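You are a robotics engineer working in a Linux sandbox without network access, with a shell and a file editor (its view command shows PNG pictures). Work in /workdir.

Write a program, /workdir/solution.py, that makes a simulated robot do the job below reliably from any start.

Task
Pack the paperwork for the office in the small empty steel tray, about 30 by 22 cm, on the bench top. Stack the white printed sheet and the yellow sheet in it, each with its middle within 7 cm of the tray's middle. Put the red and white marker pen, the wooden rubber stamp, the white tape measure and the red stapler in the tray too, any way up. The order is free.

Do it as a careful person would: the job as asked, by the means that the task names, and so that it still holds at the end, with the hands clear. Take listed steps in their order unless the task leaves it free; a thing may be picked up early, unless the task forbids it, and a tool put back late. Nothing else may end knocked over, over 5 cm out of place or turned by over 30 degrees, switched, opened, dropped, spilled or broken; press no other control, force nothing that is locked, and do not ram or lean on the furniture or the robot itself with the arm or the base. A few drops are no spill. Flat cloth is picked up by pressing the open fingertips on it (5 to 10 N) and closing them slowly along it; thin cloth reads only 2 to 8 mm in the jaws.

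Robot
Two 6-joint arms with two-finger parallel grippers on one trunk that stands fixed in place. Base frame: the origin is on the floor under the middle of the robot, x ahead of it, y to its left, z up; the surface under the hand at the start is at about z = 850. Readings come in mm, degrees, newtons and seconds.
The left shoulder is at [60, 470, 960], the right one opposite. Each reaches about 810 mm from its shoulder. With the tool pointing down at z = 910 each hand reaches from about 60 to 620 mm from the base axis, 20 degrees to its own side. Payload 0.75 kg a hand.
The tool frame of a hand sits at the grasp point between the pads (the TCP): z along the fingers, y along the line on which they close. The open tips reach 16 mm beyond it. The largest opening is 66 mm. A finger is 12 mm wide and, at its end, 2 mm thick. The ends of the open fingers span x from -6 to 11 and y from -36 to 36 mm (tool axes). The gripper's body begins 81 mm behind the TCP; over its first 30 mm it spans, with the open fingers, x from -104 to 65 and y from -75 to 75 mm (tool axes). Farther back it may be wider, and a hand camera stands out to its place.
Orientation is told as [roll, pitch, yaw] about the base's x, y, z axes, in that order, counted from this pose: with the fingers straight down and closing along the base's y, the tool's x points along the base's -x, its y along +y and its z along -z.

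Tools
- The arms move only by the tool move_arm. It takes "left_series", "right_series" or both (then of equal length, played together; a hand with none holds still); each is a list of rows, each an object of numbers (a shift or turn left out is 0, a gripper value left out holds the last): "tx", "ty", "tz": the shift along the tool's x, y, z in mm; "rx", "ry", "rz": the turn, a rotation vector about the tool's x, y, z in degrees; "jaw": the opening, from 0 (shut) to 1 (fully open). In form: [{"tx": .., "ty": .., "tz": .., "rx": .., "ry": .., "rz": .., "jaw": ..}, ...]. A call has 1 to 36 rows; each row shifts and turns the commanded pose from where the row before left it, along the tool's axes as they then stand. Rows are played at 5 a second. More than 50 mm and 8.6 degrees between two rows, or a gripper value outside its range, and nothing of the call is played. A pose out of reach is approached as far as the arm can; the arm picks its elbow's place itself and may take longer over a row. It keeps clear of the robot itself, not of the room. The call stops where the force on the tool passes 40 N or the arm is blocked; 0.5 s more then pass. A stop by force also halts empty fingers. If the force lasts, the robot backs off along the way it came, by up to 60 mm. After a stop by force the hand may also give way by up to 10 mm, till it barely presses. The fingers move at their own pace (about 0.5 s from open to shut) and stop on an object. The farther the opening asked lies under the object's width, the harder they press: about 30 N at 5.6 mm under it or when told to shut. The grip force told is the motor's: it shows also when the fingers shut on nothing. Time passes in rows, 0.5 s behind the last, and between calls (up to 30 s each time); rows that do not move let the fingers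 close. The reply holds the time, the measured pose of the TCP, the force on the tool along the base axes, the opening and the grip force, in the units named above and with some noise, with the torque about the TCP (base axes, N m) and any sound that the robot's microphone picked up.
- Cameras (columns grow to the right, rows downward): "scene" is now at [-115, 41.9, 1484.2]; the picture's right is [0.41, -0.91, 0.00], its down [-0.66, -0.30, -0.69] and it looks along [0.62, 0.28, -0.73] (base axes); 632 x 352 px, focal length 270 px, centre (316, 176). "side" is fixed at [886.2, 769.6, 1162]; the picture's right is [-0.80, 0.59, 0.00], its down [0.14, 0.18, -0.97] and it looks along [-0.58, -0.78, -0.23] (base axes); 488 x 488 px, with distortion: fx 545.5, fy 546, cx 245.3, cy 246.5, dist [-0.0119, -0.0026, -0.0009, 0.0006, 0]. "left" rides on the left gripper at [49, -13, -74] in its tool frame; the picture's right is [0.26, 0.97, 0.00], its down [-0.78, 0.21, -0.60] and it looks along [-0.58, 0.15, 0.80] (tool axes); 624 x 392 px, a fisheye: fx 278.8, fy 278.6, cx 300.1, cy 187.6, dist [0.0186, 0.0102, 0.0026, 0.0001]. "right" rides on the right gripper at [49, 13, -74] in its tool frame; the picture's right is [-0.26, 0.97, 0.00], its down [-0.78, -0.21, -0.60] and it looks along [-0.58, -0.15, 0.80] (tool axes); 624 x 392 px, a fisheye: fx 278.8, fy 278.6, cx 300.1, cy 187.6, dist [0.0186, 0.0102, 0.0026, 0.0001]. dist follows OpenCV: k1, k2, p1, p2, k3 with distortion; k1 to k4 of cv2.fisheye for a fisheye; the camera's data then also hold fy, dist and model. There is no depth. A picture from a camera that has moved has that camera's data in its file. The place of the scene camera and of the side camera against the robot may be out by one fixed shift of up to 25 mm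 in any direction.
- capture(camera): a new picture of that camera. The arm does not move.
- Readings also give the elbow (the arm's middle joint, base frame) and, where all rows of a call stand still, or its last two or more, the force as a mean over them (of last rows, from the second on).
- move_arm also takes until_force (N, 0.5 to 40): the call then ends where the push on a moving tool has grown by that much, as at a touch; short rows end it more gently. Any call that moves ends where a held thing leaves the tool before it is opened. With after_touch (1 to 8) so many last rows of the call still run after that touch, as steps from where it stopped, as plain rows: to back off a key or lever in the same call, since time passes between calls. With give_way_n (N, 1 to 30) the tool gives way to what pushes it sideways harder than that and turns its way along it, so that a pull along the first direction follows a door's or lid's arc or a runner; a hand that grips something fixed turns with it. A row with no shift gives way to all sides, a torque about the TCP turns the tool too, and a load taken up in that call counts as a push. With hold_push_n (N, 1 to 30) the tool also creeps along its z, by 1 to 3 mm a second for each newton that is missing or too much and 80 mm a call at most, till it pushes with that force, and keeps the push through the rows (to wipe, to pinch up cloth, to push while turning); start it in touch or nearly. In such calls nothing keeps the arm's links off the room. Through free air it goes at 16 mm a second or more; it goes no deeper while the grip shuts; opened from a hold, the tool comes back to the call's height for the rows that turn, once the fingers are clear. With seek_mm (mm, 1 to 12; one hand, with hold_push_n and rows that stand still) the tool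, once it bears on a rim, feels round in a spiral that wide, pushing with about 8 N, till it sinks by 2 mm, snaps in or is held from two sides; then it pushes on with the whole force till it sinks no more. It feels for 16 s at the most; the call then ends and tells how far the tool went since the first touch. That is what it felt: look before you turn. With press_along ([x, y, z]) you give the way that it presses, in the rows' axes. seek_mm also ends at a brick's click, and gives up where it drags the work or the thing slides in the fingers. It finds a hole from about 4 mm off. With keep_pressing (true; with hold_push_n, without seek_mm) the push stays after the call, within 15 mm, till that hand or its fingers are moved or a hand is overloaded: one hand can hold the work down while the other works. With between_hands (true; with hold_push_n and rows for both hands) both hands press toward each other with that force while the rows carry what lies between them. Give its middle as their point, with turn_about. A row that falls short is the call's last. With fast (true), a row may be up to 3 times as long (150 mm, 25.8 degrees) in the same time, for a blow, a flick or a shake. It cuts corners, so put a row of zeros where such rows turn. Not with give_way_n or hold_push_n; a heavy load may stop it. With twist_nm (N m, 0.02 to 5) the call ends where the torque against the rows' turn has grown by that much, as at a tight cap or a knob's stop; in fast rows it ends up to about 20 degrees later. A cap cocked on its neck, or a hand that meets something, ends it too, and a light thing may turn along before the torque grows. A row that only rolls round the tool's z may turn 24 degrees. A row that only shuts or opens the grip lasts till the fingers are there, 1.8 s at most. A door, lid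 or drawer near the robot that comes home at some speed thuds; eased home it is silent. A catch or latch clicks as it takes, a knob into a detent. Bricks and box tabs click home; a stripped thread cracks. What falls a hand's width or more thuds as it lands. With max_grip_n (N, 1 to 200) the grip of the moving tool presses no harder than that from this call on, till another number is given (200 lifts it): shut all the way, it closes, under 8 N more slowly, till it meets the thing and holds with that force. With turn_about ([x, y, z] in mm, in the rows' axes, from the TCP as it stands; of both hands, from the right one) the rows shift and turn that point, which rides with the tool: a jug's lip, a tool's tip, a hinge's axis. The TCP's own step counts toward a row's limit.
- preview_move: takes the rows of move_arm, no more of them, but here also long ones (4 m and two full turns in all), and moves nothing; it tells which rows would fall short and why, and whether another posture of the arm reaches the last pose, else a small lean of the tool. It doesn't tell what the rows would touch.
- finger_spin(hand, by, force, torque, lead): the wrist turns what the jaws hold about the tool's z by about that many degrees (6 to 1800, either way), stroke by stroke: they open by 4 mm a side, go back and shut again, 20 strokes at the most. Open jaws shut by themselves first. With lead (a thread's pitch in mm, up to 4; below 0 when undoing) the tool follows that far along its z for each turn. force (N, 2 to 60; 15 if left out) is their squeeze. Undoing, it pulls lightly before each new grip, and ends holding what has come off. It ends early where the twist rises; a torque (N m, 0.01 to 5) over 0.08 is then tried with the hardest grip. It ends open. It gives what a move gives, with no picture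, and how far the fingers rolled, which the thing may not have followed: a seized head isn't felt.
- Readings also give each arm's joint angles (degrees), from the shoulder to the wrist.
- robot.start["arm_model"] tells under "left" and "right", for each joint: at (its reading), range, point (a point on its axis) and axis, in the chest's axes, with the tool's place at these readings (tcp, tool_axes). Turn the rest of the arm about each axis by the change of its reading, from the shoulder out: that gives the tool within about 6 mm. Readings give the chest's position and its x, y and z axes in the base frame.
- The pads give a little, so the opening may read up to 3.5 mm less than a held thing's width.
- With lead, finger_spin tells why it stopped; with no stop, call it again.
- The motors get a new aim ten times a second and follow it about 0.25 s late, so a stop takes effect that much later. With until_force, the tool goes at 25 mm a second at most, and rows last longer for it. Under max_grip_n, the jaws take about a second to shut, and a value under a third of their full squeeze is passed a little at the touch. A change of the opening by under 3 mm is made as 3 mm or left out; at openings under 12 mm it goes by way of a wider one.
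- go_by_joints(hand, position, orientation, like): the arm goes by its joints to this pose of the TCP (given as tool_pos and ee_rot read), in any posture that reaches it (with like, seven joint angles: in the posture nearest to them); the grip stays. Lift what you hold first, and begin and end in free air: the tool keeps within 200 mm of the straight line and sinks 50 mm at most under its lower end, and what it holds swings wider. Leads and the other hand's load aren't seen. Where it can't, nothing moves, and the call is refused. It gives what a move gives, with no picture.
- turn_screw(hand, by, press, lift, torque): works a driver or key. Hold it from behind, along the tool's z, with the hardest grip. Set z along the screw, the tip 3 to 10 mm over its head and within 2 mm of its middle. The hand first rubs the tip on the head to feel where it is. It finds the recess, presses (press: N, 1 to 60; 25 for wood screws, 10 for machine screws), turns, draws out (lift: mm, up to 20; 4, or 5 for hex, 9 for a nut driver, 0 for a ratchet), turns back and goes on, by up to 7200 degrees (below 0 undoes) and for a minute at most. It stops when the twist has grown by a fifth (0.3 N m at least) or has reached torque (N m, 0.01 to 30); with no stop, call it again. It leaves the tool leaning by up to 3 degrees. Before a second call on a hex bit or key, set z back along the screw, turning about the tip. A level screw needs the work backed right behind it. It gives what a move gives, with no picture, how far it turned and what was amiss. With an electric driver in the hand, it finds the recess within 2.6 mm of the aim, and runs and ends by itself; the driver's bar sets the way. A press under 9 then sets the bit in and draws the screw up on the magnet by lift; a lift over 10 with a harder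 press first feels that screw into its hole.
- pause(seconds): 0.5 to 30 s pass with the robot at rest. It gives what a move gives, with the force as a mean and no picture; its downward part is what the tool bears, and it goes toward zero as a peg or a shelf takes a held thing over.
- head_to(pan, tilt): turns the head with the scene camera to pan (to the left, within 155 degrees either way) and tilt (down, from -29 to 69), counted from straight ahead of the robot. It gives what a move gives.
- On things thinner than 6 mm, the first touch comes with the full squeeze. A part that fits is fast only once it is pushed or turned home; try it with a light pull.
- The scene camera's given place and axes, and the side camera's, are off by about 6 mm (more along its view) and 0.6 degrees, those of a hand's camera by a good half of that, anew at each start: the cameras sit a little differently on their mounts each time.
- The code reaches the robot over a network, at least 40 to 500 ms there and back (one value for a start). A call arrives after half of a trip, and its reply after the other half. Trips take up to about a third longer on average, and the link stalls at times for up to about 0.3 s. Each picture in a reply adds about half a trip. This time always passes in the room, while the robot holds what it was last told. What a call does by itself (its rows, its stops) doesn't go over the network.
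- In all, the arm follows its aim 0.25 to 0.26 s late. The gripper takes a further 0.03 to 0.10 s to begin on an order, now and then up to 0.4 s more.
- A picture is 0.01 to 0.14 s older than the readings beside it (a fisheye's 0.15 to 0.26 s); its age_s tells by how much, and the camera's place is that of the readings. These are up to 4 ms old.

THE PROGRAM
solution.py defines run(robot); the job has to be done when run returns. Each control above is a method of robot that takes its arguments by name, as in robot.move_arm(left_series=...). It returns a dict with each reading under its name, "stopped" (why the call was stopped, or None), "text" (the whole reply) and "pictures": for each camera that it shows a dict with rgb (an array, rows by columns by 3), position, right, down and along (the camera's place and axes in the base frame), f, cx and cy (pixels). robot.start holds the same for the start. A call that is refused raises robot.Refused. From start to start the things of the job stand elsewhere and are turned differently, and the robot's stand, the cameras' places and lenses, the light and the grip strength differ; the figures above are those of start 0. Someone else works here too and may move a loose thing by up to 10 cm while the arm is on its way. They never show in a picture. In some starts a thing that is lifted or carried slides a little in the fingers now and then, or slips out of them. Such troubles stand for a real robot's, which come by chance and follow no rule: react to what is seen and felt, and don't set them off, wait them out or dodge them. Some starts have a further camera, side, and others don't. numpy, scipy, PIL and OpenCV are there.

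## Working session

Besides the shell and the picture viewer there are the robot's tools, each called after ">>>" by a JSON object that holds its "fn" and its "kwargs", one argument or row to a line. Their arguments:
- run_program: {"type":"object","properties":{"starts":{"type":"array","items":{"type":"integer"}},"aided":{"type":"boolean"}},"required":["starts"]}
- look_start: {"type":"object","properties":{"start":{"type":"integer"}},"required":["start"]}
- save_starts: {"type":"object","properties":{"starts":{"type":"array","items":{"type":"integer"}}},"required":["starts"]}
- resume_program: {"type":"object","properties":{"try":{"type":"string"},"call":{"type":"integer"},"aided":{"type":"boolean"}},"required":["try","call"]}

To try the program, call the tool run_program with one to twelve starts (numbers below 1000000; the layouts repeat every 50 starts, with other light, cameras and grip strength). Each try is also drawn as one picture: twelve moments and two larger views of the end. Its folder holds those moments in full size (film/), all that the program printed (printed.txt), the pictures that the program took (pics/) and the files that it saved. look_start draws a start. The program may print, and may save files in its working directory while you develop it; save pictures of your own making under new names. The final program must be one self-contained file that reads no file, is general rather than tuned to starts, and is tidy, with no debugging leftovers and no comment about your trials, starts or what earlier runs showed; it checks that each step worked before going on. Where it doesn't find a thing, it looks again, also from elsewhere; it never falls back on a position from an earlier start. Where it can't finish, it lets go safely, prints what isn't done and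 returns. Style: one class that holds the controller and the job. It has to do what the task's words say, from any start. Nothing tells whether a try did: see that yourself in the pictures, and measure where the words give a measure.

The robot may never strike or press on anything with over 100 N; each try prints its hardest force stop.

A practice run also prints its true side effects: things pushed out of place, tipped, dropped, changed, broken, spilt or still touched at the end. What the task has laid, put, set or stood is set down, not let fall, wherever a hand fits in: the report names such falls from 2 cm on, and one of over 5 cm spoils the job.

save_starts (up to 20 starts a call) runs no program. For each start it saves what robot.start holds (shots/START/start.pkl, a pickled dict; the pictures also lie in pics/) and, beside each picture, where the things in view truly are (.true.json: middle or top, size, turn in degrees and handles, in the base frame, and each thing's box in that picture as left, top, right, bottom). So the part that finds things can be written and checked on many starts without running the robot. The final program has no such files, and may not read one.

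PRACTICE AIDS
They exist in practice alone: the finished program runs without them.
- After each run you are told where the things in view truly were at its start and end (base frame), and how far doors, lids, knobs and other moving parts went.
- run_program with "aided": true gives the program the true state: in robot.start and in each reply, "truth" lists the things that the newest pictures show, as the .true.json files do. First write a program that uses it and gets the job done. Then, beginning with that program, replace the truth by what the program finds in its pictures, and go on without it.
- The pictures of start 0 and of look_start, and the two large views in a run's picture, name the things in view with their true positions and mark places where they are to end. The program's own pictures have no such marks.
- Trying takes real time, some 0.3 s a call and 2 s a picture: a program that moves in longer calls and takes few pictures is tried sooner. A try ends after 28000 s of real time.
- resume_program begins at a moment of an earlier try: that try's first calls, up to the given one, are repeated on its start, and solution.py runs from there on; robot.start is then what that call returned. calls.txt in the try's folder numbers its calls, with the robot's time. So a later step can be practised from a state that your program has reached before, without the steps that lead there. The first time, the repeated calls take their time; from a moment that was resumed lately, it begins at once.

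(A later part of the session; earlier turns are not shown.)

```bash
cd /workdir && cat src/20_camera.py src/30_find.py
```

```text
    # ------------------------------------------------------------------ cameras

    @staticmethod
    def picture_axes(picture):
        return Rotation.from_matrix(np.array([picture["right"], picture["down"], picture["along"]]).T).as_matrix()

    def look(self, camera):
        """Takes a picture and returns it as a view with its calibrated camera pose."""
        picture = self.robot.capture(camera=camera)["pictures"][camera]
        view = SimpleNamespace(
            camera=camera, rgb=np.ascontiguousarray(picture["rgb"], np.uint8),
            focal=np.array([picture["f"], picture.get("fy", picture["f"])]),
            centre=np.array([picture["cx"], picture["cy"]]) - PIXEL_SHIFT,
            fisheye=picture["dist"] if picture.get("model") == "fisheye" else None,
            given=(np.array(picture["position"], float), self.picture_axes(picture)),
            joints=self.read_joints(camera) if camera in HANDS else None)
        view.place, view.axes = self.camera_pose(view, self.offsets.get(camera), np.zeros(6))
        view.clear = self.clear_pixels(view, self.reply.get(camera + "_width"))
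        return view

    def camera_pose(self, view, offsets, slack):
        """Where a view was taken, given joint offsets (6), mount errors (6) and a slack of its own (6)."""
        place, axes = view.given
        if view.camera in HANDS:
            tool, tool_axes = self.forward(view.camera, view.joints + offsets[:6])
            mount, mount_axes = self.mount[view.camera]
            place, axes = tool + tool_axes @ mount, tool_axes @ mount_axes
        return place + axes @ (offsets[6:9] + slack[:3]), axes @ self.twist(offsets[9:] + slack[3:])

    @staticmethod
    def project(view, points):
        """Pixel coordinates of points."""
        local = (np.asarray(points, np.float32) - view.place.astype(np.float32)) @ view.axes.astype(np.float32)
        if view.fisheye is None:
            scale = 1 / np.maximum(local[..., 2], 1)
        else:
            radius = np.hypot(local[..., 0], local[..., 1]) + 1e-6
            angle = np.arctan2(radius, local[..., 2])
            square = angle * angle
            k1, k2, k3, k4 = map(float, view.fisheye)
            scale = angle * (1 + square * (k1 + square * (k2 + square * (k3 + square * k4)))) / radius
        return local[..., :2] * scale[..., None] * view.focal.astype(np.float32) + view.centre.astype(np.float32)

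    @staticmethod
    def sample(image, pixels):
        """The image's values at a two-dimensional array of pixel coordinates; zero outside."""
        return cv2.remap(image, np.ascontiguousarray(pixels, np.float32), None, cv2.INTER_LINEAR)

    @staticmethod
    def grid(height):
        """The cells of the map of the bench, as points at one height."""
        x, y = np.meshgrid(*(MAP_ORIGIN[k] + CELL * np.arange(MAP_SHAPE[k]) for k in range(2)), indexing="ij")
        return np.stack([x, y, np.full_like(x, height)], -1).astype(np.float32)

    def clear_pixels(self, view, opening):
        """The pixels that show neither the fingers nor the black corners of a fisheye picture."""
        clear = np.ones(view.rgb.shape[:2], np.uint8)
        if view.camera in HANDS:
            rows, columns = np.indices(clear.shape)
            clear *= np.hypot(columns - view.centre[0], rows - view.centre[1]) < 1.1 * view.focal[0]
            place, axes = self.forward(view.camera, view.joints + self.offsets[view.camera][:6])
            finger = np.r_[FINGER, FINGER[-4:] - (0, 0, 35)] + (0, opening / 2, 0)
            for side, first in product((1, -1), (0, 4, 8)):
                corners = finger[first:first + 8] * (1, side, 1)
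                outline = self.project(view, place + ((corners + corners[:, None]) / 2).reshape(-1, 3) @ axes.T)
                cv2.fillConvexPoly(clear, cv2.convexHull(outline.astype(np.int32)), 0)
        return cv2.erode(clear, np.ones((13, 13)))

    # ------------------------------------------------------------------ calibration

    def bench_texture(self, view):
        """The view laid on the bench top, with its contrast evened out, and where it is usable."""
        points = self.grid(BENCH)
        pixels, rays = self.project(view, points), points - view.place
        grey = np.log(cv2.cvtColor(view.rgb, cv2.COLOR_RGB2GRAY).astype(np.float32) + 8)
        grey = self.sample(cv2.GaussianBlur(grey, (0, 0), 0.6), pixels)
        band = cv2.GaussianBlur(grey, (0, 0), 1) - cv2.GaussianBlur(grey, (0, 0), 3)
        band /= np.sqrt(cv2.GaussianBlur(band * band, (0, 0), 4) + 1e-4)
        steep = np.hypot(rays[..., 0], rays[..., 1]) < -1.6 * rays[..., 2]
        usable = cv2.erode(self.sample(view.clear, pixels) * steep, np.ones((9, 9)))
        return band * usable, usable

    @staticmethod
    def match_patches(first, second, search, half=14, spacing=14):
        """Pairs of map cells at which two bench textures show the same spot."""
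        shared = cv2.erode(first[1] & second[1], np.ones((2 * half + 1, 2 * half + 1)), borderValue=0)
        padded = np.pad(second[0], search)
        pairs = []
        for i, j in np.argwhere(shared[::spacing, ::spacing]) * spacing:
            patch = first[0][i - half:i + half + 1, j - half:j + half + 1]
            area = padded[i - half:i + half + 2 * search + 1, j - half:j + half + 2 * search + 1]
            score = cv2.matchTemplate(area, patch, cv2.TM_CCOEFF_NORMED)
            u, v = np.unravel_index(score.argmax(), score.shape)
            peak = score[u, v]
            if peak < 0.55 or min(u, v) == 0 or max(u, v) == 2 * search:
                continue
            du, dv = (0.5 * (a - b) / (a + b - 2 * peak - 1e-6)
                      for a, b in (score[[u - 1, u + 1], v], score[u, [v - 1, v + 1]]))
            score[max(u - 2, 0):u + 3, max(v - 2, 0):v + 3] = 0
            if score.max() < peak - 0.15:
                pairs.append([[i, j], [i + u + du - search, j + v + dv - search]])
        return np.reshape(pairs, (-1, 2, 2))

    def calibrate(self, views):
        """Finds the joint offsets and camera errors under which all views agree on the bench's texture."""
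        slack = np.zeros((len(views), 6))
        for search in (26, 6):
            textures = [self.bench_texture(view) for view in views]
            owners, rays = [], []
            for pair in combinations(range(len(views)), 2):
                cells = self.match_patches(textures[pair[0]], textures[pair[1]], search)
                points = np.insert(cells * CELL + MAP_ORIGIN, 2, BENCH, axis=2)
                owners += [pair] * len(cells)
                rays += list(np.stack([(points[:, k] - views[n].place) @ views[n].axes for k, n in enumerate(pair)], 1))
            if len(owners) < 30:
                return False
            misses = self.adjust(views, slack, np.array(owners), np.array(rays))
            for view, own in zip(views, slack):
                view.place, view.axes = self.camera_pose(view, self.offsets[view.camera], own)
        self.note("calibrated", len(misses), np.median(misses), self.offsets, slack.std(0))
        return np.median(misses) < 2

    def adjust(self, views, slack, owners, rays):
        """Robust least squares on pairs of rays that should meet on the bench; returns by how much they miss."""
        cameras = list(self.offsets)
        spread = np.r_[np.ravel([OFFSET_SPREAD[camera in HANDS] for camera in cameras]),
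                       np.tile(SLACK_SPREAD, len(views))]
        columns = np.array([np.r_[12 * cameras.index(view.camera) + np.arange(12),
                                  12 * len(cameras) + 6 * n + np.arange(6)] for n, view in enumerate(views)])[owners]

        def hits(nudge):
            poses = [self.camera_pose(view, self.offsets[view.camera] + nudge[:12], own + nudge[12:])
                     for view, own in zip(views, slack)]
            places, axes = (np.array(part)[owners] for part in zip(*poses))
            ways = np.einsum("nkij,nkj->nki", axes, rays)
            return (places + ways * (BENCH - places[..., 2:]) / ways[..., 2:])[..., :2]

        for tolerance in (30, 15, 8, 4, 2, 1, 1, 1):
            spots = hits(np.zeros(18))
            errors = spots[:, 0] - spots[:, 1]
            misses = np.linalg.norm(errors, axis=1)
            slopes = np.zeros((len(owners), 2, len(spread)))
            for k, nudge in enumerate(np.eye(18) * 1e-3):
                change = (hits(nudge) - spots) * 1e3
                for end, sign in enumerate((1, -1)):
                    slopes[np.arange(len(owners)), :, columns[:, end, k]] += sign * change[:, end]
            weights = 1 / np.hypot(tolerance, misses)
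            slopes = (slopes * weights[:, None, None]).reshape(-1, len(spread))
            values = np.r_[np.ravel(list(self.offsets.values())), slack.ravel()]
            values -= np.linalg.solve(slopes.T @ slopes + np.diag(spread ** -2),
                                      slopes.T @ (errors * weights[:, None]).ravel() + values / spread ** 2)
            self.offsets = dict(zip(cameras, values[:12 * len(cameras)].reshape(-1, 12)))
            slack[:] = values[12 * len(cameras):].reshape(-1, 6)
        return misses

    def survey(self):
        """Looks over the whole bench with the head and with each hand."""
        for hand in HANDS:
            self.travel(hand, PARKED, FULL_OPENING)
        self.reply = self.robot.head_to(pan=3, tilt=48)
        views = [self.look("scene")]
        for hand, joints in product(HANDS, SURVEY):
            self.travel(hand, joints)
            views.append(self.look(hand))
        return views

    def look_around(self, spot):
        """Three views of a spot from above, with the nearer hand."""
        hand = HANDS[int(spot[1] < 0)]
        target = np.r_[spot, BENCH] - SHOULDER[hand]
        reach, heading = np.hypot(*target[:2]), np.degrees(np.arctan2(target[1], target[0]))
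        views = []
        for aside, back, roll in ((-50, 40, -125), (0, 110, 0), (50, 40, 125))[::1 if self.goal[hand][5] < 0 else -1]:
            wrist = self.turn("z", heading) @ (np.clip(reach - back, 200, 505), aside, 285)
            x, y, z = target - wrist
            axes = self.turn("z", np.degrees(np.arctan2(y, x))) @ self.turn("y", np.degrees(np.arctan2(np.hypot(x, y), z)))
            joints = self.inverse(hand, SHOULDER[hand] + wrist + axes[:, 2] * HAND_LENGTH, axes)[0]
            self.travel(hand, np.clip(np.r_[joints[:5], roll], JOINT_LOW, JOINT_HIGH), FULL_OPENING)
            views.append(self.look(hand))
        return views

    # ------------------------------------------------------------------ finding things

    def colours(self, view):
        """For each colour of the models, how strongly each pixel shows it, judged against the grey of the bench."""
        if not hasattr(view, "colours"):
            logs = np.log(view.rgb.astype(np.float32) + 8)
            pixels = self.project(view, self.grid(BENCH)[50:280:4, ::4])
            samples = self.sample(logs, pixels)[self.sample(view.clear, pixels) > 0]
            red, green, blue = cv2.split(logs - np.median(samples if len(samples) else logs[view.clear > 0], 0))
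            light, redness, yellowness = (red + green + blue) / 3, red - green, green - blue
            slope = ndimage.gaussian_gradient_magnitude(light, 0.8)
            strengths = {
                "red": (redness - abs(yellowness) - 0.15) / 0.3,
                "wood": np.min([redness - 0.03, yellowness - 0.08, 0.42 - redness, 0.62 - yellowness], 0) / 0.08,
                "dark": (1 - np.tanh(light / 0.35 + 1)) / 2 - np.maximum(redness - 0.15, 0) / 0.2,
                "white": (light + 0.1) / 0.6,
                "edge": cv2.GaussianBlur(slope / (slope + 0.05), (0, 0), 1)}
            view.light = cv2.GaussianBlur(light, (0, 0), 0.7)
            view.colours = {colour: np.uint8(255 * np.clip(value, 0, 1)) for colour, value in strengths.items()}
        return view.colours

    @lru_cache(maxsize=None)
    def shape(self, kind, spacing=None):
        """A thing's parts as colours and surface points: so far apart, or else just enough for their outlines."""
        parts = []
        for colour, rounded, middle, half, pitch in PARTS[kind]:
            rounded = np.array([axis in rounded for axis in "xyz"])
            counts = 2 + 3 * rounded if spacing is None else 2 + np.int32(np.multiply(half, 2 / spacing))
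            points = np.array(list(product(*(np.linspace(-1, 1, count) for count in counts))))
            points = points[abs(points).max(1) == 1]
            if rounded.any():
                ring = points[:, rounded]
                points[:, rounded] *= (abs(ring).max(1) / (np.linalg.norm(ring, axis=1) + 1e-9))[:, None]
            parts.append((colour, middle + (points * half) @ self.turn("y", pitch).T))
        return parts

    def outline(self, kind, spacing=None):
        return np.concatenate([points for _, points in self.shape(kind, spacing)])

    def surface(self, thing, spacing=None):
        return thing.place + self.outline(thing.kind, spacing) @ thing.axes.T

    def lay(self, kind, attitude, spot=(0, 0), yaw=0.0):
        """A thing resting on the bench with its middle over a spot."""
        axes = self.turn("y", attitude[1]) @ self.turn("x", attitude[0])
        points = self.outline(kind) @ axes.T
        foot = np.r_[(points.min(0) + points.max(0))[:2] / 2, min(points[:, 2].min(), 0)]
        parts = [(colour, points @ axes.T - foot) for colour, points in self.shape(kind)]
        radius = np.linalg.norm((points - foot)[:, :2], axis=1).max()
        return SimpleNamespace(
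            kind=kind, attitude=attitude, spot=np.array(spot, float), yaw=yaw, parts=parts, score=0.0,
            place=np.r_[spot, BENCH] - self.turn("z", yaw) @ foot, axes=self.turn("z", yaw) @ axes,
            level=max(parts[0][1][:, 2].mean(), parts[0][1][:, 2].max() - 8), radius=radius, halo=max(6, radius / 10))

    def patterns(self, thing, yaws, eye, cell):
        """How a thing looks from an eye at each yaw, as part numbers drawn on the plane at the thing's level."""
        outlines, depths = [], []
        for _, points in thing.parts:
            rays = points @ self.turn("z", -yaws) - eye
            outlines.append((eye + rays * (thing.level - eye[2]) / np.minimum(rays[..., 2:], -30))[..., :2] / cell)
            depths.append(np.linalg.norm(rays.mean(1), axis=1))
        half = int(max(abs(outline).max() for outline in outlines) + thing.halo / cell) + 1
        drawings = np.zeros((len(yaws), 2 * half + 1, 2 * half + 1), np.uint8)
        for n, drawing in enumerate(drawings):
            for k in np.argsort([-depth[n] for depth in depths]):
                hull = cv2.convexHull(np.int32(16 * (outlines[k][n, :, ::-1] + half)))
                cv2.fillConvexPoly(drawing, hull, 1 + int(k), shift=4)
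        return half, drawings

    @staticmethod
    def coloured(thing, drawings, colour):
        return np.array([False] + [part[0] == colour for part in thing.parts])[drawings]

    @staticmethod
    def contrast(image, mask, clear, halo):
        """For each shift of a mask, how clearly it stands out from its halo (up to 1); and how much is in sight."""
        reach = 2 * round(halo) + 1
        ring = (cv2.dilate(np.uint8(mask), np.ones((reach, reach))) > mask) & clear
        inside = mask & clear
        if not ring.any() or not inside.any():
            return 0.0, 0.0
        kernel, image = np.float32(inside / inside.sum() - ring / ring.sum()) / 2, np.float32(image) / 255
        step, mean, square = (cv2.matchTemplate(values, weights, cv2.TM_CCORR)
                              for values, weights in ((image, kernel), (image, abs(kernel)), (image ** 2, abs(kernel))))
        return step / np.sqrt(square - mean ** 2 + 0.01), min(ring.sum(), inside.sum())

    def share_in_sight(self, view, thing):
        pixels = self.project(view, self.surface(thing, 20)[None])
        return self.sample(view.clear, pixels).mean()

    def fit(self, thing, views, yaws, search, cell):
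        """The thing shifted and turned so that it matches the views best."""
        yaws, steps = thing.yaw + np.array(yaws, float), round(search / cell)
        scores, weights = np.zeros((len(yaws), 2 * steps + 1, 2 * steps + 1)), np.full(len(yaws), 150 / cell ** 2)
        for view in views:
            half, drawings = self.patterns(thing, yaws, view.place - np.r_[thing.spot, BENCH], cell)
            cells = (np.moveaxis(np.indices([2 * (half + steps) + 1] * 2), 0, -1) - half - steps) * cell + thing.spot
            pixels = self.project(view, np.insert(cells, 2, BENCH + thing.level, axis=2))
            clear = self.sample(view.clear, pixels)
            for colour in dict(thing.parts):
                image = self.sample(self.colours(view)[colour], pixels) * clear
                for n, mask in enumerate(self.coloured(thing, drawings, colour)):
                    score, weight = self.contrast(image, mask, clear[steps:-steps, steps:-steps] > 0, thing.halo / cell)
                    scores[n] += weight * score
                    weights[n] += weight
        scores /= weights[:, None, None]
        n, i, j = np.unravel_index(scores.argmax(), scores.shape)
        best = self.lay(thing.kind, thing.attitude, thing.spot + (np.array([i, j]) - steps) * cell, yaws[n] % 360)
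        best.score = scores[n, i, j]
        return best

    def refine(self, thing, views):
        turn = np.degrees(1 / thing.radius)
        flips = [0, 180] if thing.radius < 100 else [0]
        thing = self.fit(thing, views, np.add.outer(flips, turn * np.arange(-9, 10, 3)).ravel(), 16, 2.0)
        return self.fit(thing, views, turn * np.arange(-2, 3), 3, 1.0)

    def best_views(self, thing, views):
        """The few views that show a thing nearest and most fully."""
        rays = np.array([view.place - thing.place for view in views])
        shares = np.array([self.share_in_sight(view, thing) for view in views])
        worth = shares ** 2 * rays[:, 2] ** 2 / np.linalg.norm(rays, axis=1) ** 3
        return [views[n] for n in np.argsort(-worth)[:5] if shares[n] > 0.4]

    def guesses(self, thing, views, allowed, count):
        """The likeliest places of a thing, judged by its main colour in a mosaic of the views."""
        points, cell, colour = self.grid(BENCH + thing.level)[::2, ::2], 2 * CELL, thing.parts[0][0]
        mosaic, weights = np.zeros(points.shape[:2]), np.full(points.shape[:2], 1e-9)
        for view in views:
            pixels, rays = self.project(view, points), view.place - points
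            weight = self.sample(view.clear, pixels) * (rays[..., 2] / np.linalg.norm(rays, axis=2)) ** 3
            mosaic += weight * self.sample(self.colours(view)[colour], pixels)
            weights += weight
        yaws = np.arange(0, 360, 15) if thing.radius < 100 else np.arange(0, 180, 3)
        half, drawings = self.patterns(thing, yaws, np.array([0, 0, 1e5]), cell)
        mosaic = np.pad(mosaic / weights, half)
        pieces = [drawings == k for k in (1, 2, 3, 4)] if colour == "edge" else [self.coloured(thing, drawings, colour)]
        scores = np.array([np.min([self.contrast(mosaic, mask, True, thing.halo / cell)[0] for mask in masks], 0)
                           for masks in zip(*pieces)])
        best = np.where(allowed(points[..., :2]), scores.max(0), 0)
        for _ in range(count):
            i, j = np.unravel_index(best.argmax(), best.shape)
            if best[i, j] > 0.04:
                yield self.lay(thing.kind, thing.attitude, points[i, j, :2], yaws[scores[:, i, j].argmax()])
            best[np.linalg.norm(points - points[i, j], axis=2) < 45] = 0

    def find(self, kind, views, allowed):
        """The best match for a thing among the spots that are allowed, or None."""
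        matches = []
        for attitude in ATTITUDES[kind]:
            for guess in self.guesses(self.lay(kind, attitude), views, allowed, GUESSES[kind]):
                chosen = self.best_views(guess, views)
                matches.append(self.fit(guess, chosen[:3], range(0, 360, 18), 39, 3.0) if guess.radius < 100 else guess)
        matches = sorted(matches, key=lambda match: -match.score)[:2]
        matches = [self.refine(match, self.best_views(match, views)) for match in matches]
        return max(matches, key=lambda match: match.score, default=None)
```

```bash
cd /workdir && cat src/40_map.py src/50_plan.py src/60_job.py
```

```text
    # ------------------------------------------------------------------ obstacles

    def background_pixels(self, view):
        """The clear pixels of a view that show neither a thing of the job nor the gap in front of the bench."""
        clear = view.clear.copy()
        solids = [self.surface(thing, 20) for thing in self.things.values()]
        solids = [np.r_[points, points * (1, 1, 0) + (0, 0, BENCH)] for points in solids]
        solids += [np.array(list(product((x, x + 100), (y, y + 100), [BENCH])))
                   for x in self.front - np.array([110, 210, 310]) for y in range(-900, 900, 100)]
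        for points in solids:
            if ((points - view.place) @ view.axes[:, 2]).min() > 0:
                cv2.fillConvexPoly(clear, cv2.convexHull(np.int32(self.project(view, points))), 0)
        return cv2.erode(clear, np.ones((5, 5)))

    def disagreement(self, views, masks, height):
        """For each cell of the map, how unlike the views are in texture and brightness at this height."""
        points, sums = self.grid(height), np.zeros((6,) + MAP_SHAPE, np.float32)
        for view, mask in zip(views, masks):
            pixels, rays = self.project(view, points), np.float32(view.place) - points
            light = self.sample(view.light, pixels)
            band = cv2.GaussianBlur(light, (0, 0), 0.8) - cv2.GaussianBlur(light, (0, 0), 2.2)
            band /= np.sqrt(cv2.GaussianBlur(band * band, (0, 0), 2.5) + 2e-5)
            steepness = rays[..., 2] / np.sqrt(np.einsum("ijk,ijk->ij", rays, rays))
            weight = cv2.erode(self.sample(mask, pixels), np.ones((7, 7))) * np.clip(3 * steepness - 1.2, 0, 1)
            light = np.tanh(light / 0.6)
            sums += weight, weight ** 2, weight * band, (weight * band) ** 2, weight * light, weight * light ** 2
        pairs = sums[0] ** 2 - sums[1] + 2
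        likeness = (sums[2] ** 2 - sums[3]) / pairs
        spread = np.sqrt((sums[5] * sums[0] - sums[4] ** 2 + 0.12) / pairs)
        return cv2.GaussianBlur(0.6 * spread - likeness, (0, 0), 1.5)[::2, ::2], sums[0, ::2, ::2] > 1.5

    def map_ground(self, views):
        """The heights of everything else on the bench, by a plane sweep with semi-global smoothing."""
        masks = [self.background_pixels(view) for view in views]
        costs, seen = map(np.dstack, zip(*(self.disagreement(views, masks, BENCH + LAYER * k) for k in range(26))))
        costs[..., 0] -= np.where(seen[..., 0], 0.06, 0.3)
        totals = np.zeros_like(costs)
        for quarter in range(4):
            run = np.zeros_like(np.rot90(costs, quarter)[0])
            for cost, total in zip(np.rot90(costs, quarter), np.rot90(totals, quarter)):
                run = cost + np.minimum(np.minimum(run, ndimage.minimum_filter1d(run, 3) + 0.15), 1)
                run -= run.min(1, keepdims=True)
                total += run
        heights = ndimage.grey_opening(LAYER * totals.argmin(2), 3)
        heights = heights.repeat(2, 0).repeat(2, 1)[:MAP_SHAPE[0], :MAP_SHAPE[1]]
        heights[(heights <= 2 * LAYER) | (self.tray_margin(self.grid(BENCH)) > -20)] = 0
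        for thing in self.things.values():
            heights[self.cells(self.surface(thing, 1.3))] = 0
        return heights

    @staticmethod
    def cells(points):
        return tuple(np.clip(np.int32((points[..., k] - MAP_ORIGIN[k]) / CELL + 0.5), 0, MAP_SHAPE[k] - 1) for k in (0, 1))

    def distances(self, without=None):
        """Distance to the nearest obstacle, in layers over the map; negative inside."""
        heights = self.ground.copy()
        for name, thing in self.things.items():
            if name != without and thing.kind != "sheet":
                points = self.surface(thing, 1.3)
                np.maximum.at(heights, self.cells(points), points[:, 2] - BENCH)
        field = np.full((LAYERS,) + MAP_SHAPE, 60, np.float32)
        for k in range(LAYERS):
            solid = np.uint8(heights > LAYER * max(k - 0.5, 0))
            outside, inside = (cv2.distanceTransform(mask, cv2.DIST_L2, 5) for mask in (1 - solid, solid))
            field[k] = np.minimum(field[k], CELL * np.minimum(outside, 30) - np.minimum(CELL * inside, solid * (heights - LAYER * k)))
            for above in range(1, min(LAYERS - k, 12)):
                field[k + above] = np.minimum(field[k + above], np.hypot(CELL * np.minimum(outside, 30), LAYER * above))
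        return field

    @staticmethod
    def hand_balls(opening):
        """The hand as balls (x, y, z, radius) in the tool's axes."""
        edges = np.r_[np.linspace(FINGER[:4], FINGER[4:8], 10).reshape(-1, 3), FINGER[8:]] + (0, opening / 2, 0)
        return np.r_[np.insert(np.r_[edges, edges * (1, -1, 1)], 3, 0, axis=1), BODY]

    def clearance(self, field, places, axes, balls):
        """For each tool pose, the least gap between the balls and an obstacle, or the hand's body and the bench."""
        points = np.float32(places)[:, None] + np.float32(balls[:, :3]) @ np.float32(np.swapaxes(axes, 1, 2))
        heights = points[..., 2] - BENCH
        gaps = field[(np.clip(np.int32(heights / LAYER + 0.5), 0, LAYERS - 1),) + self.cells(points)]
        gaps = gaps + np.maximum(heights - LAYER * LAYERS, 0)
        return (np.where(balls[:, 3] > 0, np.minimum(gaps, heights), gaps) - balls[:, 3]).min(1)

    # ------------------------------------------------------------------ planning

    def tray_margin(self, points):
        """How far points lie inside the tray's walls; negative outside."""
        tray = self.things["tray"]
        return (TRAY_HALF - abs((points[..., :2] - tray.spot) @ tray.axes[:2, :2])).min(-1)

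    @staticmethod
    def drawn_in(hand, places, axes, limit=EASY_REACH):
        """The tool's places, drawn toward the shoulder where the wrist would be farther out than the limit."""
        wrists = places - axes[..., 2] * HAND_LENGTH - SHOULDER[hand]
        share = np.sqrt(limit ** 2 - wrists[..., 2:] ** 2) / np.linalg.norm(wrists[..., :2], axis=-1, keepdims=True)
        return places - wrists * (1, 1, 0) * np.maximum(1 - share, 0)

    def raised(self, hand, places, axes, rise):
        """Where the tool is when it comes or goes: above these places, in the plane of its pads."""
        way = (0, 0, 1) - axes[..., 2:, 1] * axes[..., 1]
        stretch = np.linalg.norm(places - axes[..., 2] * HAND_LENGTH - SHOULDER[hand], axis=-1, keepdims=True)
        return self.drawn_in(hand, places + rise * way / way[..., 2:], axes, np.maximum(stretch, EASY_REACH))

    def strain(self, hand, places, axes):
        """A penalty for poses near the arm's limits; infinite where the pose or the way to it is out of reach."""
        joints, reached = self.inverse(hand, np.stack([places, self.raised(hand, places, axes, HOVER)]), axes)
        read = joints - self.offsets[hand][:6]
        spare = np.minimum(read - JOINT_LOW, JOINT_HIGH - read).min((0, -1))
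        penalty = (np.maximum(46 - joints[0, ..., 2], 0) / 8) ** 2 + np.maximum(6 - spare, 0) / 2
        return np.where(reached.all(0), penalty, np.inf)

    def crowding(self, hand, field, places, axes, balls, wanted):
        """A penalty for coming nearer to obstacles than wanted, at these poses or on the way to them."""
        gap = np.min([self.clearance(field, self.raised(hand, places, axes, rise), axes, balls) for rise in (0, 20, 45)], 0)
        return 4 * (1 - np.clip(gap / wanted, 0, 1)) ** 2 + 3 * np.maximum(4 - gap, 0)

    def grasps(self, hand, thing, field, others):
        """The better ways for a hand to take a thing."""
        flexible = thing.kind in ("stapler", "tape measure")
        leans = np.array(list(product(range(-60, 61, 5), range(-40, 41, 8) if flexible else [0],
                                      (0, -10, 10, -20, 20) if flexible else [0])))
        turns = self.turn("z", leans[:, 2]) @ self.turn("x", leans[:, 1]) @ self.turn("y", 180 + leans[:, 0])
        awkward = (leans[:, 0] / (20 if thing.kind == "sheet" else 30)) ** 2 + abs(leans[:, 1]) / 5 + abs(leans[:, 2]) / 7
        floor = BENCH + TRAY_FLOOR * (self.tray_margin(thing.spot) > 0) + (1 if thing.kind == "sheet" else 3)
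        options = []
        for point, closing, width, penalty in GRIPS[thing.kind]:
            if closing is None:
                headings = np.arange(0, 360, 15)
            elif abs(thing.axes[2, closing]) < 0.3:
                headings = np.degrees(np.arctan2(*thing.axes[1::-1, closing])) + np.array([90, -90])
            else:
                continue
            axes = (self.turn("z", headings)[:, None] @ turns).reshape(-1, 3, 3)
            places = thing.place + thing.axes @ point - axes @ PAD
            opening = min(width + 30, FULL_OPENING)
            balls = self.hand_balls(opening)
            places[:, 2] = np.maximum(places[:, 2], floor - (axes[:, 2] @ balls[balls[:, 3] == 0, :3].T).min(1))
            costs = penalty + np.tile(awkward, len(headings)) + self.strain(hand, places, axes)
            keep = np.flatnonzero(np.isfinite(costs))
            costs[keep] += (self.crowding(hand, field, places[keep], axes[keep], balls, 9)
                            + self.crowding(hand, others, places[keep], axes[keep], balls, 20))
            options += [SimpleNamespace(hand=hand, place=places[n], axes=axes[n], width=width, opening=opening,
                                        cost=costs[n], lean=leans[n % len(leans)]) for n in keep]
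        options.sort(key=lambda grasp: grasp.cost)
        return [grasp for pitch in set(leans[:, 0]) for grasp in [g for g in options if g.lean[0] == pitch][:3]]

    def resting_places(self, thing, in_tray):
        """Spots, turns about the vertical and penalties for setting a thing down in the tray or else beside it."""
        tray = self.things["tray"]
        if in_tray:
            step = 8 if thing.kind == "sheet" else 14
            spots = tray.spot + step * np.array(list(product(range(-9, 10), range(-6, 7)))) @ tray.axes[:2, :2].T
        else:
            spots = np.array(list(product(self.front + np.arange(10, 280, 18), tray.spot[1] - np.arange(130, 400, 18))))
        yaws = np.add.outer((0, 180), range(-12, 13, 4)).ravel() if thing.kind == "sheet" else np.arange(0, 360, 15)
        turns = np.tile(tray.yaw + yaws - thing.yaw, len(spots))
        spots = spots.repeat(len(yaws), 0)
        rim = cv2.convexHull(np.float32(self.surface(thing)[:, :2] - thing.spot))[:, 0]
        rims = spots[:, None] + rim @ self.turn("z", -turns)[:, :2, :2]
        reach = spots - SHOULDER["left"][:2]
        distance = np.linalg.norm(reach, axis=1)
        if in_tray:
            keep = self.tray_margin(rims).min(1) > 10
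            costs = (np.linalg.norm(spots - tray.spot, axis=1) / 30) ** 2 if thing.kind == "sheet" else (
                900 - np.linalg.norm(spots - SHOULDER["right"][:2], axis=1)) / 250 + self.tray_margin(spots) / 60
        else:
            keep = rims[..., 0].min(1) > self.front - 15
            across = np.sin(np.radians(thing.yaw + turns) - np.arctan2(reach[:, 1], reach[:, 0]))
            costs = 7 + np.maximum(distance - 550, 0) / 40 * (1 + 2 * across ** 2)
        return spots[keep], turns[keep], costs[keep]

    def route(self, plan, field, balls):
        """The lowest free way from the grasp to the release that keeps the thing level, as joint angles, or None."""
        ends = ((plan.place, plan.axes), (plan.end_place, plan.end_axes))
        rolls = [self.inverse(plan.hand, *end)[0] @ (1, 0, 0, 0, 0, -1) * SIDE[plan.hand] for end in ends]
        turn = plan.turn + 360 * round((rolls[1] - rolls[0] - plan.turn) / 360)
        for rise in plan.rises:
            start, end = (self.raised(plan.hand, place, axes, rise) - axes[:, 2] * HAND_LENGTH for place, axes in ends)
            steps = np.linalg.norm(end - start) / 26 + abs(turn) / 8
            shares = np.r_[0, self.ease(steps)]
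            axes = self.turn("z", shares * turn) @ plan.axes
            places = start + shares[:, None] * (end - start) + axes[..., 2] * HAND_LENGTH
            joints, reached = self.inverse(plan.hand, places, axes)
            if reached.all() and abs(np.diff(joints, axis=0)).max() < 40 and self.clearance(field, places, axes, balls).min() > 12:
                return joints
        return None

    def plan(self, name, targets=(True, False)):
        """The best way to bring a thing into the tray, or else to where the left arm can take it over; or None."""
        thing, field, others = self.things[name], self.distances(), self.distances(without=name)
        options = [grasp for hand in HANDS for grasp in self.grasps(hand, thing, field, others)]
        resting = {in_tray: self.resting_places(thing, in_tray) for in_tray in targets}
        best, bound = None, 60
        for grasp, in_tray in product(sorted(options, key=lambda grasp: grasp.cost), targets):
            spots, turns, costs = resting[in_tray]
            spins, foot = self.turn("z", turns), np.r_[thing.spot, BENCH]
            places = np.insert(spots, 2, BENCH + TRAY_FLOOR * in_tray, axis=1) + spins @ (grasp.place - foot)
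            axes = spins @ grasp.axes
            costs = costs + grasp.cost + self.strain(grasp.hand, places, axes)
            roll = self.inverse(grasp.hand, places, axes)[0][:, 5] - self.inverse(grasp.hand, grasp.place, grasp.axes)[0][5]
            costs += abs(roll) / 150
            keep = np.flatnonzero(costs < bound)
            load = np.insert((self.surface(thing, 22) - grasp.place) @ grasp.axes, 3, 0, axis=1)
            balls = np.r_[self.hand_balls(grasp.width + 18), load]
            costs[keep] += self.crowding(grasp.hand, others, places[keep], axes[keep], balls, 20)
            for n in keep[np.argsort(costs[keep])[:12]]:
                plan = SimpleNamespace(**vars(grasp), end_place=places[n], end_axes=axes[n], end_spot=spots[n],
                                       turn=turns[n], in_tray=in_tray, total=costs[n],
                                       rises=[SHEET_HOVER] if thing.kind == "sheet" else [30, 45, 62, 80, 100, 130])
                if costs[n] < bound:
                    plan.route = self.route(plan, others, balls)
                    if plan.route is not None:
                        best, bound = plan, costs[n]
        return best

    # ------------------------------------------------------------------ keeping track of things

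    @staticmethod
    def kind(name):
        return "sheet" if name in SHEETS else name

    def spot_in(self, name, views, near=None, reach=170):
        """Looks for a thing in these views, near a spot or anywhere, and notes it if the match is good."""
        def allowed(spots):
            free = (spots[..., 0] > 200) & (spots[..., 0] < 860)
            if near is not None:
                free &= np.linalg.norm(spots - near, axis=-1) < reach
            for other in set(SHEETS) & set(self.things) - {name} if name in SHEETS else ():
                if not self.packed(other):
                    free &= np.linalg.norm(spots - self.things[other].spot, axis=-1) > 150
            return free

        self.things.pop(name, None)
        match = self.find(self.kind(name), views, allowed)
        self.note("spot", name, self.told(name, match))
        if match and match.score > GOOD_MATCH[match.kind]:
            self.things[name] = match
        return match

    def seek(self, name, near):
        """Finds a thing anew: first around a spot, then all over the bench."""
        self.spot_in(name, self.look_around(near), near)
        if name not in self.things:
            self.seek_widely(name, self.survey())

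    def seek_widely(self, name, views):
        match = self.spot_in(name, views)
        if match and name not in self.things:
            self.spot_in(name, self.look_around(match.spot), match.spot)

    def confirm(self, name, view):
        """Whether a view shows the thing where it is thought to be; if so, its place is corrected."""
        thing = self.things[name]
        match = self.refine(thing, [view])
        self.note("confirm", name, self.told(name, match), "shift", match.spot - thing.spot)
        if match.score < 0.9 * GOOD_MATCH[thing.kind] or np.linalg.norm(match.spot - thing.spot) > 12:
            return False
        self.things[name] = match
        return True

    def packed(self, name):
        return name in self.things and self.tray_margin(self.surface(self.things[name])).min() > -6

    # ------------------------------------------------------------------ handling

    def lower_to(self, hand, place, axes):
        """Comes down to a pose in two stages, making up for the arm's lag before each."""
        for rise in (22, 0):
            self.take_up_lag(hand)
            if not self.line_to(hand, self.raised(hand, place, axes, rise), axes, step=14 if rise else 7):
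                return False
        return True

    def pinch(self, hand):
        """Presses the open fingertips on a sheet and draws them together."""
        self.press(hand, SHEET_PRESS)
        self.state(hand, "pressed")
        self.set_opening(hand, 0, rows=10)
        for _ in range(3):
            self.state(hand, "pinch")
            self.press(hand, -SHEET_PRESS / 3)
        return 0.5 < self.opening(hand) < 6

    def grip(self, hand, width):
        self.set_opening(hand, width - 4, rows=5)
        self.set_opening(hand, 0)
        return 0.6 * width < self.opening(hand) < width + 15

    def transfer(self, name, plan):
        """Carries out a plan; returns None if the thing is seen at its new place, else where to look for it."""
        hand, thing = plan.hand, self.things[name]
        hover = SHEET_HOVER if name in SHEETS else HOVER
        self.travel(hand, self.inverse(hand, self.raised(hand, plan.place, plan.axes, hover), plan.axes)[0], FULL_OPENING)
        if not self.confirm(name, self.look(hand)):
            return thing.spot
        seen = self.things[name]
        spin = self.turn("z", (seen.yaw - thing.yaw + 90) % 180 - 90)
        place = np.r_[seen.spot, 0] + spin @ (plan.place - np.r_[thing.spot, 0])
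        axes = spin @ plan.axes
        self.set_opening(hand, plan.opening)
        held = self.lower_to(hand, place, axes)
        self.state(hand, "at grasp")
        held = held and (self.pinch(hand) if name in SHEETS else self.grip(hand, plan.width))
        self.state(hand, f"held {held}")
        self.peek(hand)
        if held:
            held = self.line_to(hand, *self.forward(hand, plan.route[0]), step=14)
            self.state(hand, f"lifted {held}")
            self.peek(hand)
            held = held and self.follow(hand, plan.route[1:])
            self.state(hand, f"carried {held}")
            self.peek(hand, True)
        if held:
            held = self.lower_to(hand, plan.end_place, plan.end_axes)
            self.state(hand, f"down {held}")
        if held and name in SHEETS:
            self.press(hand, SHEET_PRESS)
            self.state(hand, "pressed")
            self.set_opening(hand, plan.opening + 4, rows=10)
        else:
            self.set_opening(hand, min(max(plan.width, self.opening(hand)) + 18, FULL_OPENING), rows=3)
        place, axes = self.pose(hand)
        self.line_to(hand, self.raised(hand, place, axes, hover), axes, step=14)
        self.set_opening(hand, FULL_OPENING)
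        if not held:
            return place[:2]
        self.things[name] = self.lay(thing.kind, thing.attitude, plan.end_spot, thing.yaw + plan.turn)
        return None if self.confirm(name, self.look(hand)) else plan.end_spot

    def pack(self, name):
        for _ in range(4):
            if name not in self.things or self.packed(name):
                return
            plan = self.plan(name)
            if plan is None:
                return
            self.note("PLAN", name, plan.hand, plan.lean, plan.cost, plan.total, plan.in_tray, plan.end_spot, plan.turn)
            lost_at = self.transfer(name, plan)
            if lost_at is not None and name in SHEETS and self.packed(name):
                return
            if lost_at is not None:
                self.seek(name, lost_at)

    def do_job(self):
        views = self.survey()
        self.calibrate(views)
        for name in ("tray",) + ITEMS:
            self.seek_widely(name, views)
        if self.things[SHEETS[0]].spot[1] > self.things[SHEETS[1]].spot[1]:
            self.things.update(zip(SHEETS, [self.things[name] for name in SHEETS[::-1]]))
        self.front = min(self.surface(self.things[name])[:, 0].min() for name in SHEETS)
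        self.ground = self.map_ground(views)
        self.snapshot()
        self.work()

    def work(self):
        for name in ITEMS:
            self.pack(name)
        for hand in HANDS:
            self.travel(hand, PARKED)
```

```bash
cd /workdir; for f in build.sh devtail.py job.py off.py dry.py evalfind.py par.sh lg.sh vw.py ed.py; do echo "=== $f"; cat tools/$f; done; cat /tmp/p.py
```

```text
=== build.sh
#!/bin/bash
# build.sh [experiment.py]
cd /workdir
cat src/[0-8]*.py > core.py
cat core.py tools/cache.py tools/devtail.py $1 > solution.py
python3 -c "import ast;ast.parse(open('solution.py').read())"
=== devtail.py

import pickle, time
np.set_printoptions(precision=2,suppress=True,linewidth=200)
class Tap:
    def __init__(s,robot):
        s.r=robot;s.start=robot.start;s.Refused=robot.Refused;s.truth={};s.n=0;s.upd(robot.start)
    def upd(s,o):
        t=o.get('truth') or []
        for x in (t['things'] if isinstance(t,dict) else t): s.truth[x['name']]=x
    def __getattr__(s,k):
        def f(**a):
            o=getattr(s.r,k)(**a);s.upd(o);s.n+=1
            ex={a:b for a,b in o.items() if b and not a.startswith(('left','right','chest','head')) and a not in('t','text','pictures','truth','taken','stops so far') and not a.startswith('stopped ')}
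            if ex: open('log.txt','a').write(f'   !! call {s.n} {k} {ex}\n')
            return o
        return f
PEEK=True
NAMES={'tray':'sample tray','white sheet':'cube test sheet','yellow sheet':'delivery note','stapler':'stapler','tape measure':'tape measure','stamp':'rubber stamp','marker':'marker pen'}
class Dev(Packer):
    def __init__(s,robot):
        s.all=[];super().__init__(Tap(robot));s.truth=s.robot.truth
    def note(s,*a):
        with open('log.txt','a') as f: print(f"[{s.robot.n} {s.reply['t']:.0f}s v{len(s.all)-1}]",*[round(float(x),2) if isinstance(x,(float,np.floating)) else x for x in a],file=f)
    def look(s,c):
        v=super().look(c);v.truth=dict(s.truth);v.reply={k:x for k,x in s.reply.items() if k not in('pictures','truth','text')};v.index=len(s.all);s.all.append(v);return v
    def state(s,h,tag=''):
        p,R=s.pose(h);g,G=s.forward(h,s.goal[h])
        s.note(tag,h,'at',p.round(1),'err',(p-g).round(1),s.untwist(R@G.T).round(1),'dq',s.joints(h)-s.goal[h],'F',s.reply[h+'_contact_force'],'w',s.opening(h),s.reply[h+'_grip_force'])
    def told(s,name,m):
        if m is None: return None
        o=f'{m.spot.round(0)} yaw {m.yaw:.0f} att {m.attitude[0]} score {m.score:.2f}'
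        t=s.truth.get(NAMES[name])
        if t: o+=f" | truth d {(m.spot-t['centre'][:2]).round(0)} z {t['centre'][2]} yaw {t.get('yaw')} tilt {t.get('tilt')}"+(f" open {t['lies_open']} top {t['top_z']}" if 'lies_open' in t else '')
        return o
    def peek(s,h,more=False):
        if PEEK:
            s.look(h)
            if more:
                s.offsets['side']=np.zeros(12);s.look('side' if 'side' in s.robot.start['pictures'] else 'scene');del s.offsets['side']
    def snapshot(s):
        s.world=dict(things=dict(s.things),front=s.front,ground=s.ground,offsets=dict(s.offsets))
    def known(s):
        key=str(s.robot.start['left_tool_pos'])+str(s.robot.start['right_tool_pos'])
        k=CACHE.get(key)
        if k: s.offsets={c:np.array(v) for c,v in k[1].items()}
        else: s.survey()
        s.offsets['side']=np.zeros(12)
        for h in HANDS:
            s.take_up_lag(h);s.travel(h,PARKED);s.take_up_lag(h)
        return k and k[0]
    def dump(s):
        keep=('camera','rgb','focal','centre','fisheye','given','joints','place','axes','truth','reply','index')
        pickle.dump(dict(views=[{k:getattr(v,k) for k in keep} for v in s.all],key=str(s.robot.start['left_tool_pos'])+str(s.robot.start['right_tool_pos']),offsets=s.offsets,mount=s.mount,world=getattr(s,'world',None)),open('data.pkl','wb'))
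def run(robot):
    d=Dev(robot)
    try: experiment(d)
    finally: d.dump()
=== job.py
def experiment(d):
    d.do_job()
=== off.py
"""offline: a Packer fed with saved views"""
import sys,pickle,os,importlib,time
sys.path.insert(0,'/workdir');sys.path.insert(0,'/workdir/tools')
os.system('cd /workdir; cat src/[0-8]*.py > core.tmp$$; mv core.tmp$$ core.py')
from lib import *
import core
from core import *
def off(run):
    d=pickle.load(open(f'/workdir/runs/{run}/data.pkl','rb'))
    P=Packer.__new__(Packer);P.offsets=d['offsets'];P.mount=d['mount'];P.note=lambda *a:None;P.data=d
    V=[SimpleNamespace(**v) for v in d['views']]
    for v in V: v.clear=P.clear_pixels(v,v.reply.get(v.camera+'_width'))
    return P,V
SETS=['006_start0','005_start1','005_start2']+[f'006_start{i}' for i in range(3,14)]
def virt(P,v,c,half=60,n=300,up=(0,0,1)):
    """pinhole crop aimed at c; returns image and projector"""
    c=np.array(c,float);z=c-v.place;D=np.linalg.norm(z);z/=D
    up=np.array(up,float)
    if abs(z@up)>0.98: up=np.array([1,0,0.])
    x=np.cross(z,up);x/=np.linalg.norm(x);y=np.cross(z,x)
    g=(np.arange(n)+.5-n/2)*2*half/n
    pts=c+g[None,:,None]*x+g[:,None,None]*y
    im=cv2.remap(v.rgb,P.project(v,pts),None,cv2.INTER_CUBIC)
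    def pr(p):
        q=np.asarray(p,float)-v.place;s=D/(q@z)
        return np.stack([q@x*s,q@y*s],-1)*n/2/half+n/2-.5
    return im,pr
def poly(im,uv,col=(0,255,0),hull=True):
    p=np.round(np.asarray(uv)*16).astype(np.int32)
    cv2.polylines(im,[cv2.convexHull(p) if hull else p],True,col,1,cv2.LINE_AA,4)
def plane(P,v,o,a,b,ra,rb,s=3,step=10):
    A=np.arange(ra[0],ra[1],1/s);B=np.arange(rb[1],rb[0],-1/s)
    pts=np.asarray(o,float)+A[None,:,None]*np.asarray(a,float)+B[:,None,None]*np.asarray(b,float)
    im=cv2.remap(v.rgb,P.project(v,pts),None,cv2.INTER_CUBIC);im=(255*(im/255.)**0.65).astype(np.uint8);g=im.copy()
    for t in range(ra[0],ra[1],step):
        x=int((t-ra[0])*s);cv2.line(g,(x,0),(x,9999),(0,255,255) if t else (255,255,0),1)
    for t in range(rb[0],rb[1],step):
        y=int((rb[1]-t)*s);cv2.line(g,(0,y),(9999,y),(0,255,255) if t else (255,255,0),1)
    im=cv2.addWeighted(im,.7,g,.3,0)
    for t in range(ra[0],ra[1],2*step): cv2.putText(im,str(t),(int((t-ra[0])*s)-8,10),0,.38,(0,0,255),1)
    for t in range(rb[0],rb[1],2*step): cv2.putText(im,str(t),(0,int((rb[1]-t)*s)+3),0,.38,(0,0,255),1)
    return im
NM={'tray':'sample tray','sheet':'cube test sheet','stapler':'stapler','tape measure':'tape measure','stamp':'rubber stamp','marker':'marker pen'}
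def show(P,v,t,n=260):
    im,pr=virt(P,v,np.r_[t.spot,850+t.level/2],t.radius*1.25+15,n)
    for c,p in P.shape(t.kind): poly(im,pr(t.place+p@t.axes.T))
    cv2.putText(im,f'{v.index} {t.score:.2f}',(3,14),0,0.5,(0,255,255),1)
    return im
def mapim(P,sc=.7):
    c=cv2.applyColorMap(np.uint8(P.ground*255/160),cv2.COLORMAP_TURBO)[:,:,::-1].copy();c[0]=c[:,0]=255
    for t in P.things.values(): poly(c,((P.surface(t)[:,:2]-MAP_ORIGIN)/CELL)[:,::-1],(255,255,255))
    return cv2.resize(c[::-1,::-1],None,fx=sc,fy=sc,interpolation=cv2.INTER_AREA)
def world(s):
    P=Packer.__new__(Packer);P.things,P.front,P.ground,P.offsets=pickle.load(open(f'/tmp/w_{s}.pkl','rb'));P.note=lambda *a:None;P.ground[P.tray_margin(P.grid(850))>-20]=0;return P
def runworld(r):
    P,V=off(r);w=P.data['world'];P.things,P.front,P.ground=dict(w['things']),w['front'],w['ground'];return P,V
=== dry.py
import sys; sys.path.insert(0,'tools')
from off import *
cv2.setNumThreads(1)
for s in range(int(sys.argv[1]),int(sys.argv[2]),2):
    P=world(s);o=f'{s:2d}';t0=time.time()
    for n in ('sheet','sheet2','marker','stapler','tape measure','stamp'):
        o+=f' |{n[:4]}'
        for leg in range(3):
            p=P.plan(n)
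            if p is None: o+=' NONE';break
            t=P.things[n];P.things[n]=P.lay(t.kind,t.attitude,p.end_spot,t.yaw+p.turn)
            o+=f' {p.hand[0].upper()}{",".join(str(x) for x in np.trim_zeros(p.lean,"b"))} c{p.cost:.0f}/{p.total:.0f}'
            if p.in_tray: break
    print(o,f'{time.time()-t0:.0f}s',flush=True)
    cv2.imwrite(f'/tmp/dry{s:02d}.png',mapim(P)[:,:,::-1])
=== evalfind.py
import sys; sys.path.insert(0,'tools')
from off import *
cv2.setNumThreads(1)
NM={'tray':'sample tray','sheet':'cube test sheet','stapler':'stapler','tape measure':'tape measure','stamp':'rubber stamp','marker':'marker pen'}
for r in SETS[int(sys.argv[1])::2]:
    P,V=off(r);V=V[:21];T=V[20].truth;o=r[9:].ljust(3);t0=time.time()
    for k,n in NM.items():
        c=np.array(T[n]['centre'][:2]);y=np.array(T['delivery note']['centre'][:2])
        base=lambda p:(p[...,0]>220)&(p[...,0]<830)&((k!='sheet')|(np.linalg.norm(p-y,axis=-1)>150))
        f=P.find(k,V,base)
        g=P.find(k,V,lambda p:base(p)&(np.linalg.norm(p-c,axis=-1)>(200 if k in('sheet','tray') else 130)))
        o+=f"|{k[:4]} {f.attitude[0] or ''} {f.spot[0]-c[0]:3.0f},{f.spot[1]-c[1]:3.0f} {(f.yaw-T[n].get('yaw',85)+90)%360-90:4.0f} {f.score:.2f}/{g.score if g else 0:.2f} "
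    print(o,f'{time.time()-t0:.0f}s',flush=True)
=== par.sh
#!/bin/bash
export OMP_NUM_THREADS=1; cd /workdir; f=$1; shift; python3 $f 0 "$@" > /tmp/o0 2>&1 & python3 $f 1 "$@" >/tmp/o1 2>&1; wait; cat /tmp/o0 /tmp/o1
=== lg.sh
#!/bin/bash
# compact log
sed -E 's/ dq \[[^]]*\]//; s/\[ +/[/g; s/ +/ /g; s/\. /  /g; s/\.\]/]/g; s/ +/ /g' /workdir/runs/$1/log.txt | grep -v calibrated | cut -c1-${2:-210}
=== vw.py
import sys; sys.path.insert(0,'/workdir/tools')
from lib import *
cols=int(sys.argv[1]);sc=float(sys.argv[2]);ims=[]
for a in sys.argv[3:]:
    if 'start' in a: V=pickle.load(open(f'/workdir/runs/{a}/data.pkl','rb'))['views'];r=a;continue
    lo,_,hi=a.partition('-')
    for i in range(int(lo),int(hi or lo)+1):
        im=V[i]['rgb'];f=sc*392/max(im.shape[0],392);im=cv2.resize(im,None,fx=f,fy=f,interpolation=cv2.INTER_AREA if f<1 else cv2.INTER_CUBIC);cv2.putText(im,f'{r[9:]}:{i}',(3,14),0,0.5,(0,255,0),1);ims.append(im)
mont(ims,cols)
=== ed.py
def sub(f,a,b,n=1):
    f='/workdir/'+f;s=open(f).read();assert s.count(a)>=1,(f,a);assert n==0 or s.count(a)==n,(s.count(a),a);open(f,'w').write(s.replace(a,b))
def between(f,a,b,new):
    f='/workdir/'+f;s=open(f).read();i=s.index(a);j=len(s) if b is None else s.index(b,i+1);open(f,'w').write(s[:i]+new+s[j:])
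import sys; sys.path.insert(0,'tools')
from off import *
cv2.setNumThreads(1)
for r in SETS[int(sys.argv[1])::2]:
    P,V=off(r);V=V[:21];T=V[20].truth;P.things={}
    for k,n in list(NM.items())+[('sheet2','delivery note')]:
        t=P.lay(k.strip('2'),(0,0),T[n]['centre'][:2],T[n].get('yaw',85 if k=='sheet' else 97));P.things[k]=P.refine(t,P.best_views(t,V))
    P.front=min(P.surface(P.things[k])[:,0].min() for k in('sheet','sheet2'))
    for v in V: P.colours(v)
    t0=time.time();P.ground=P.map_ground(V);print(r,time.time()-t0)
    pickle.dump((P.things,P.front,P.ground,P.offsets),open(f'/tmp/w_{r[9:]}.pkl','wb'))
```

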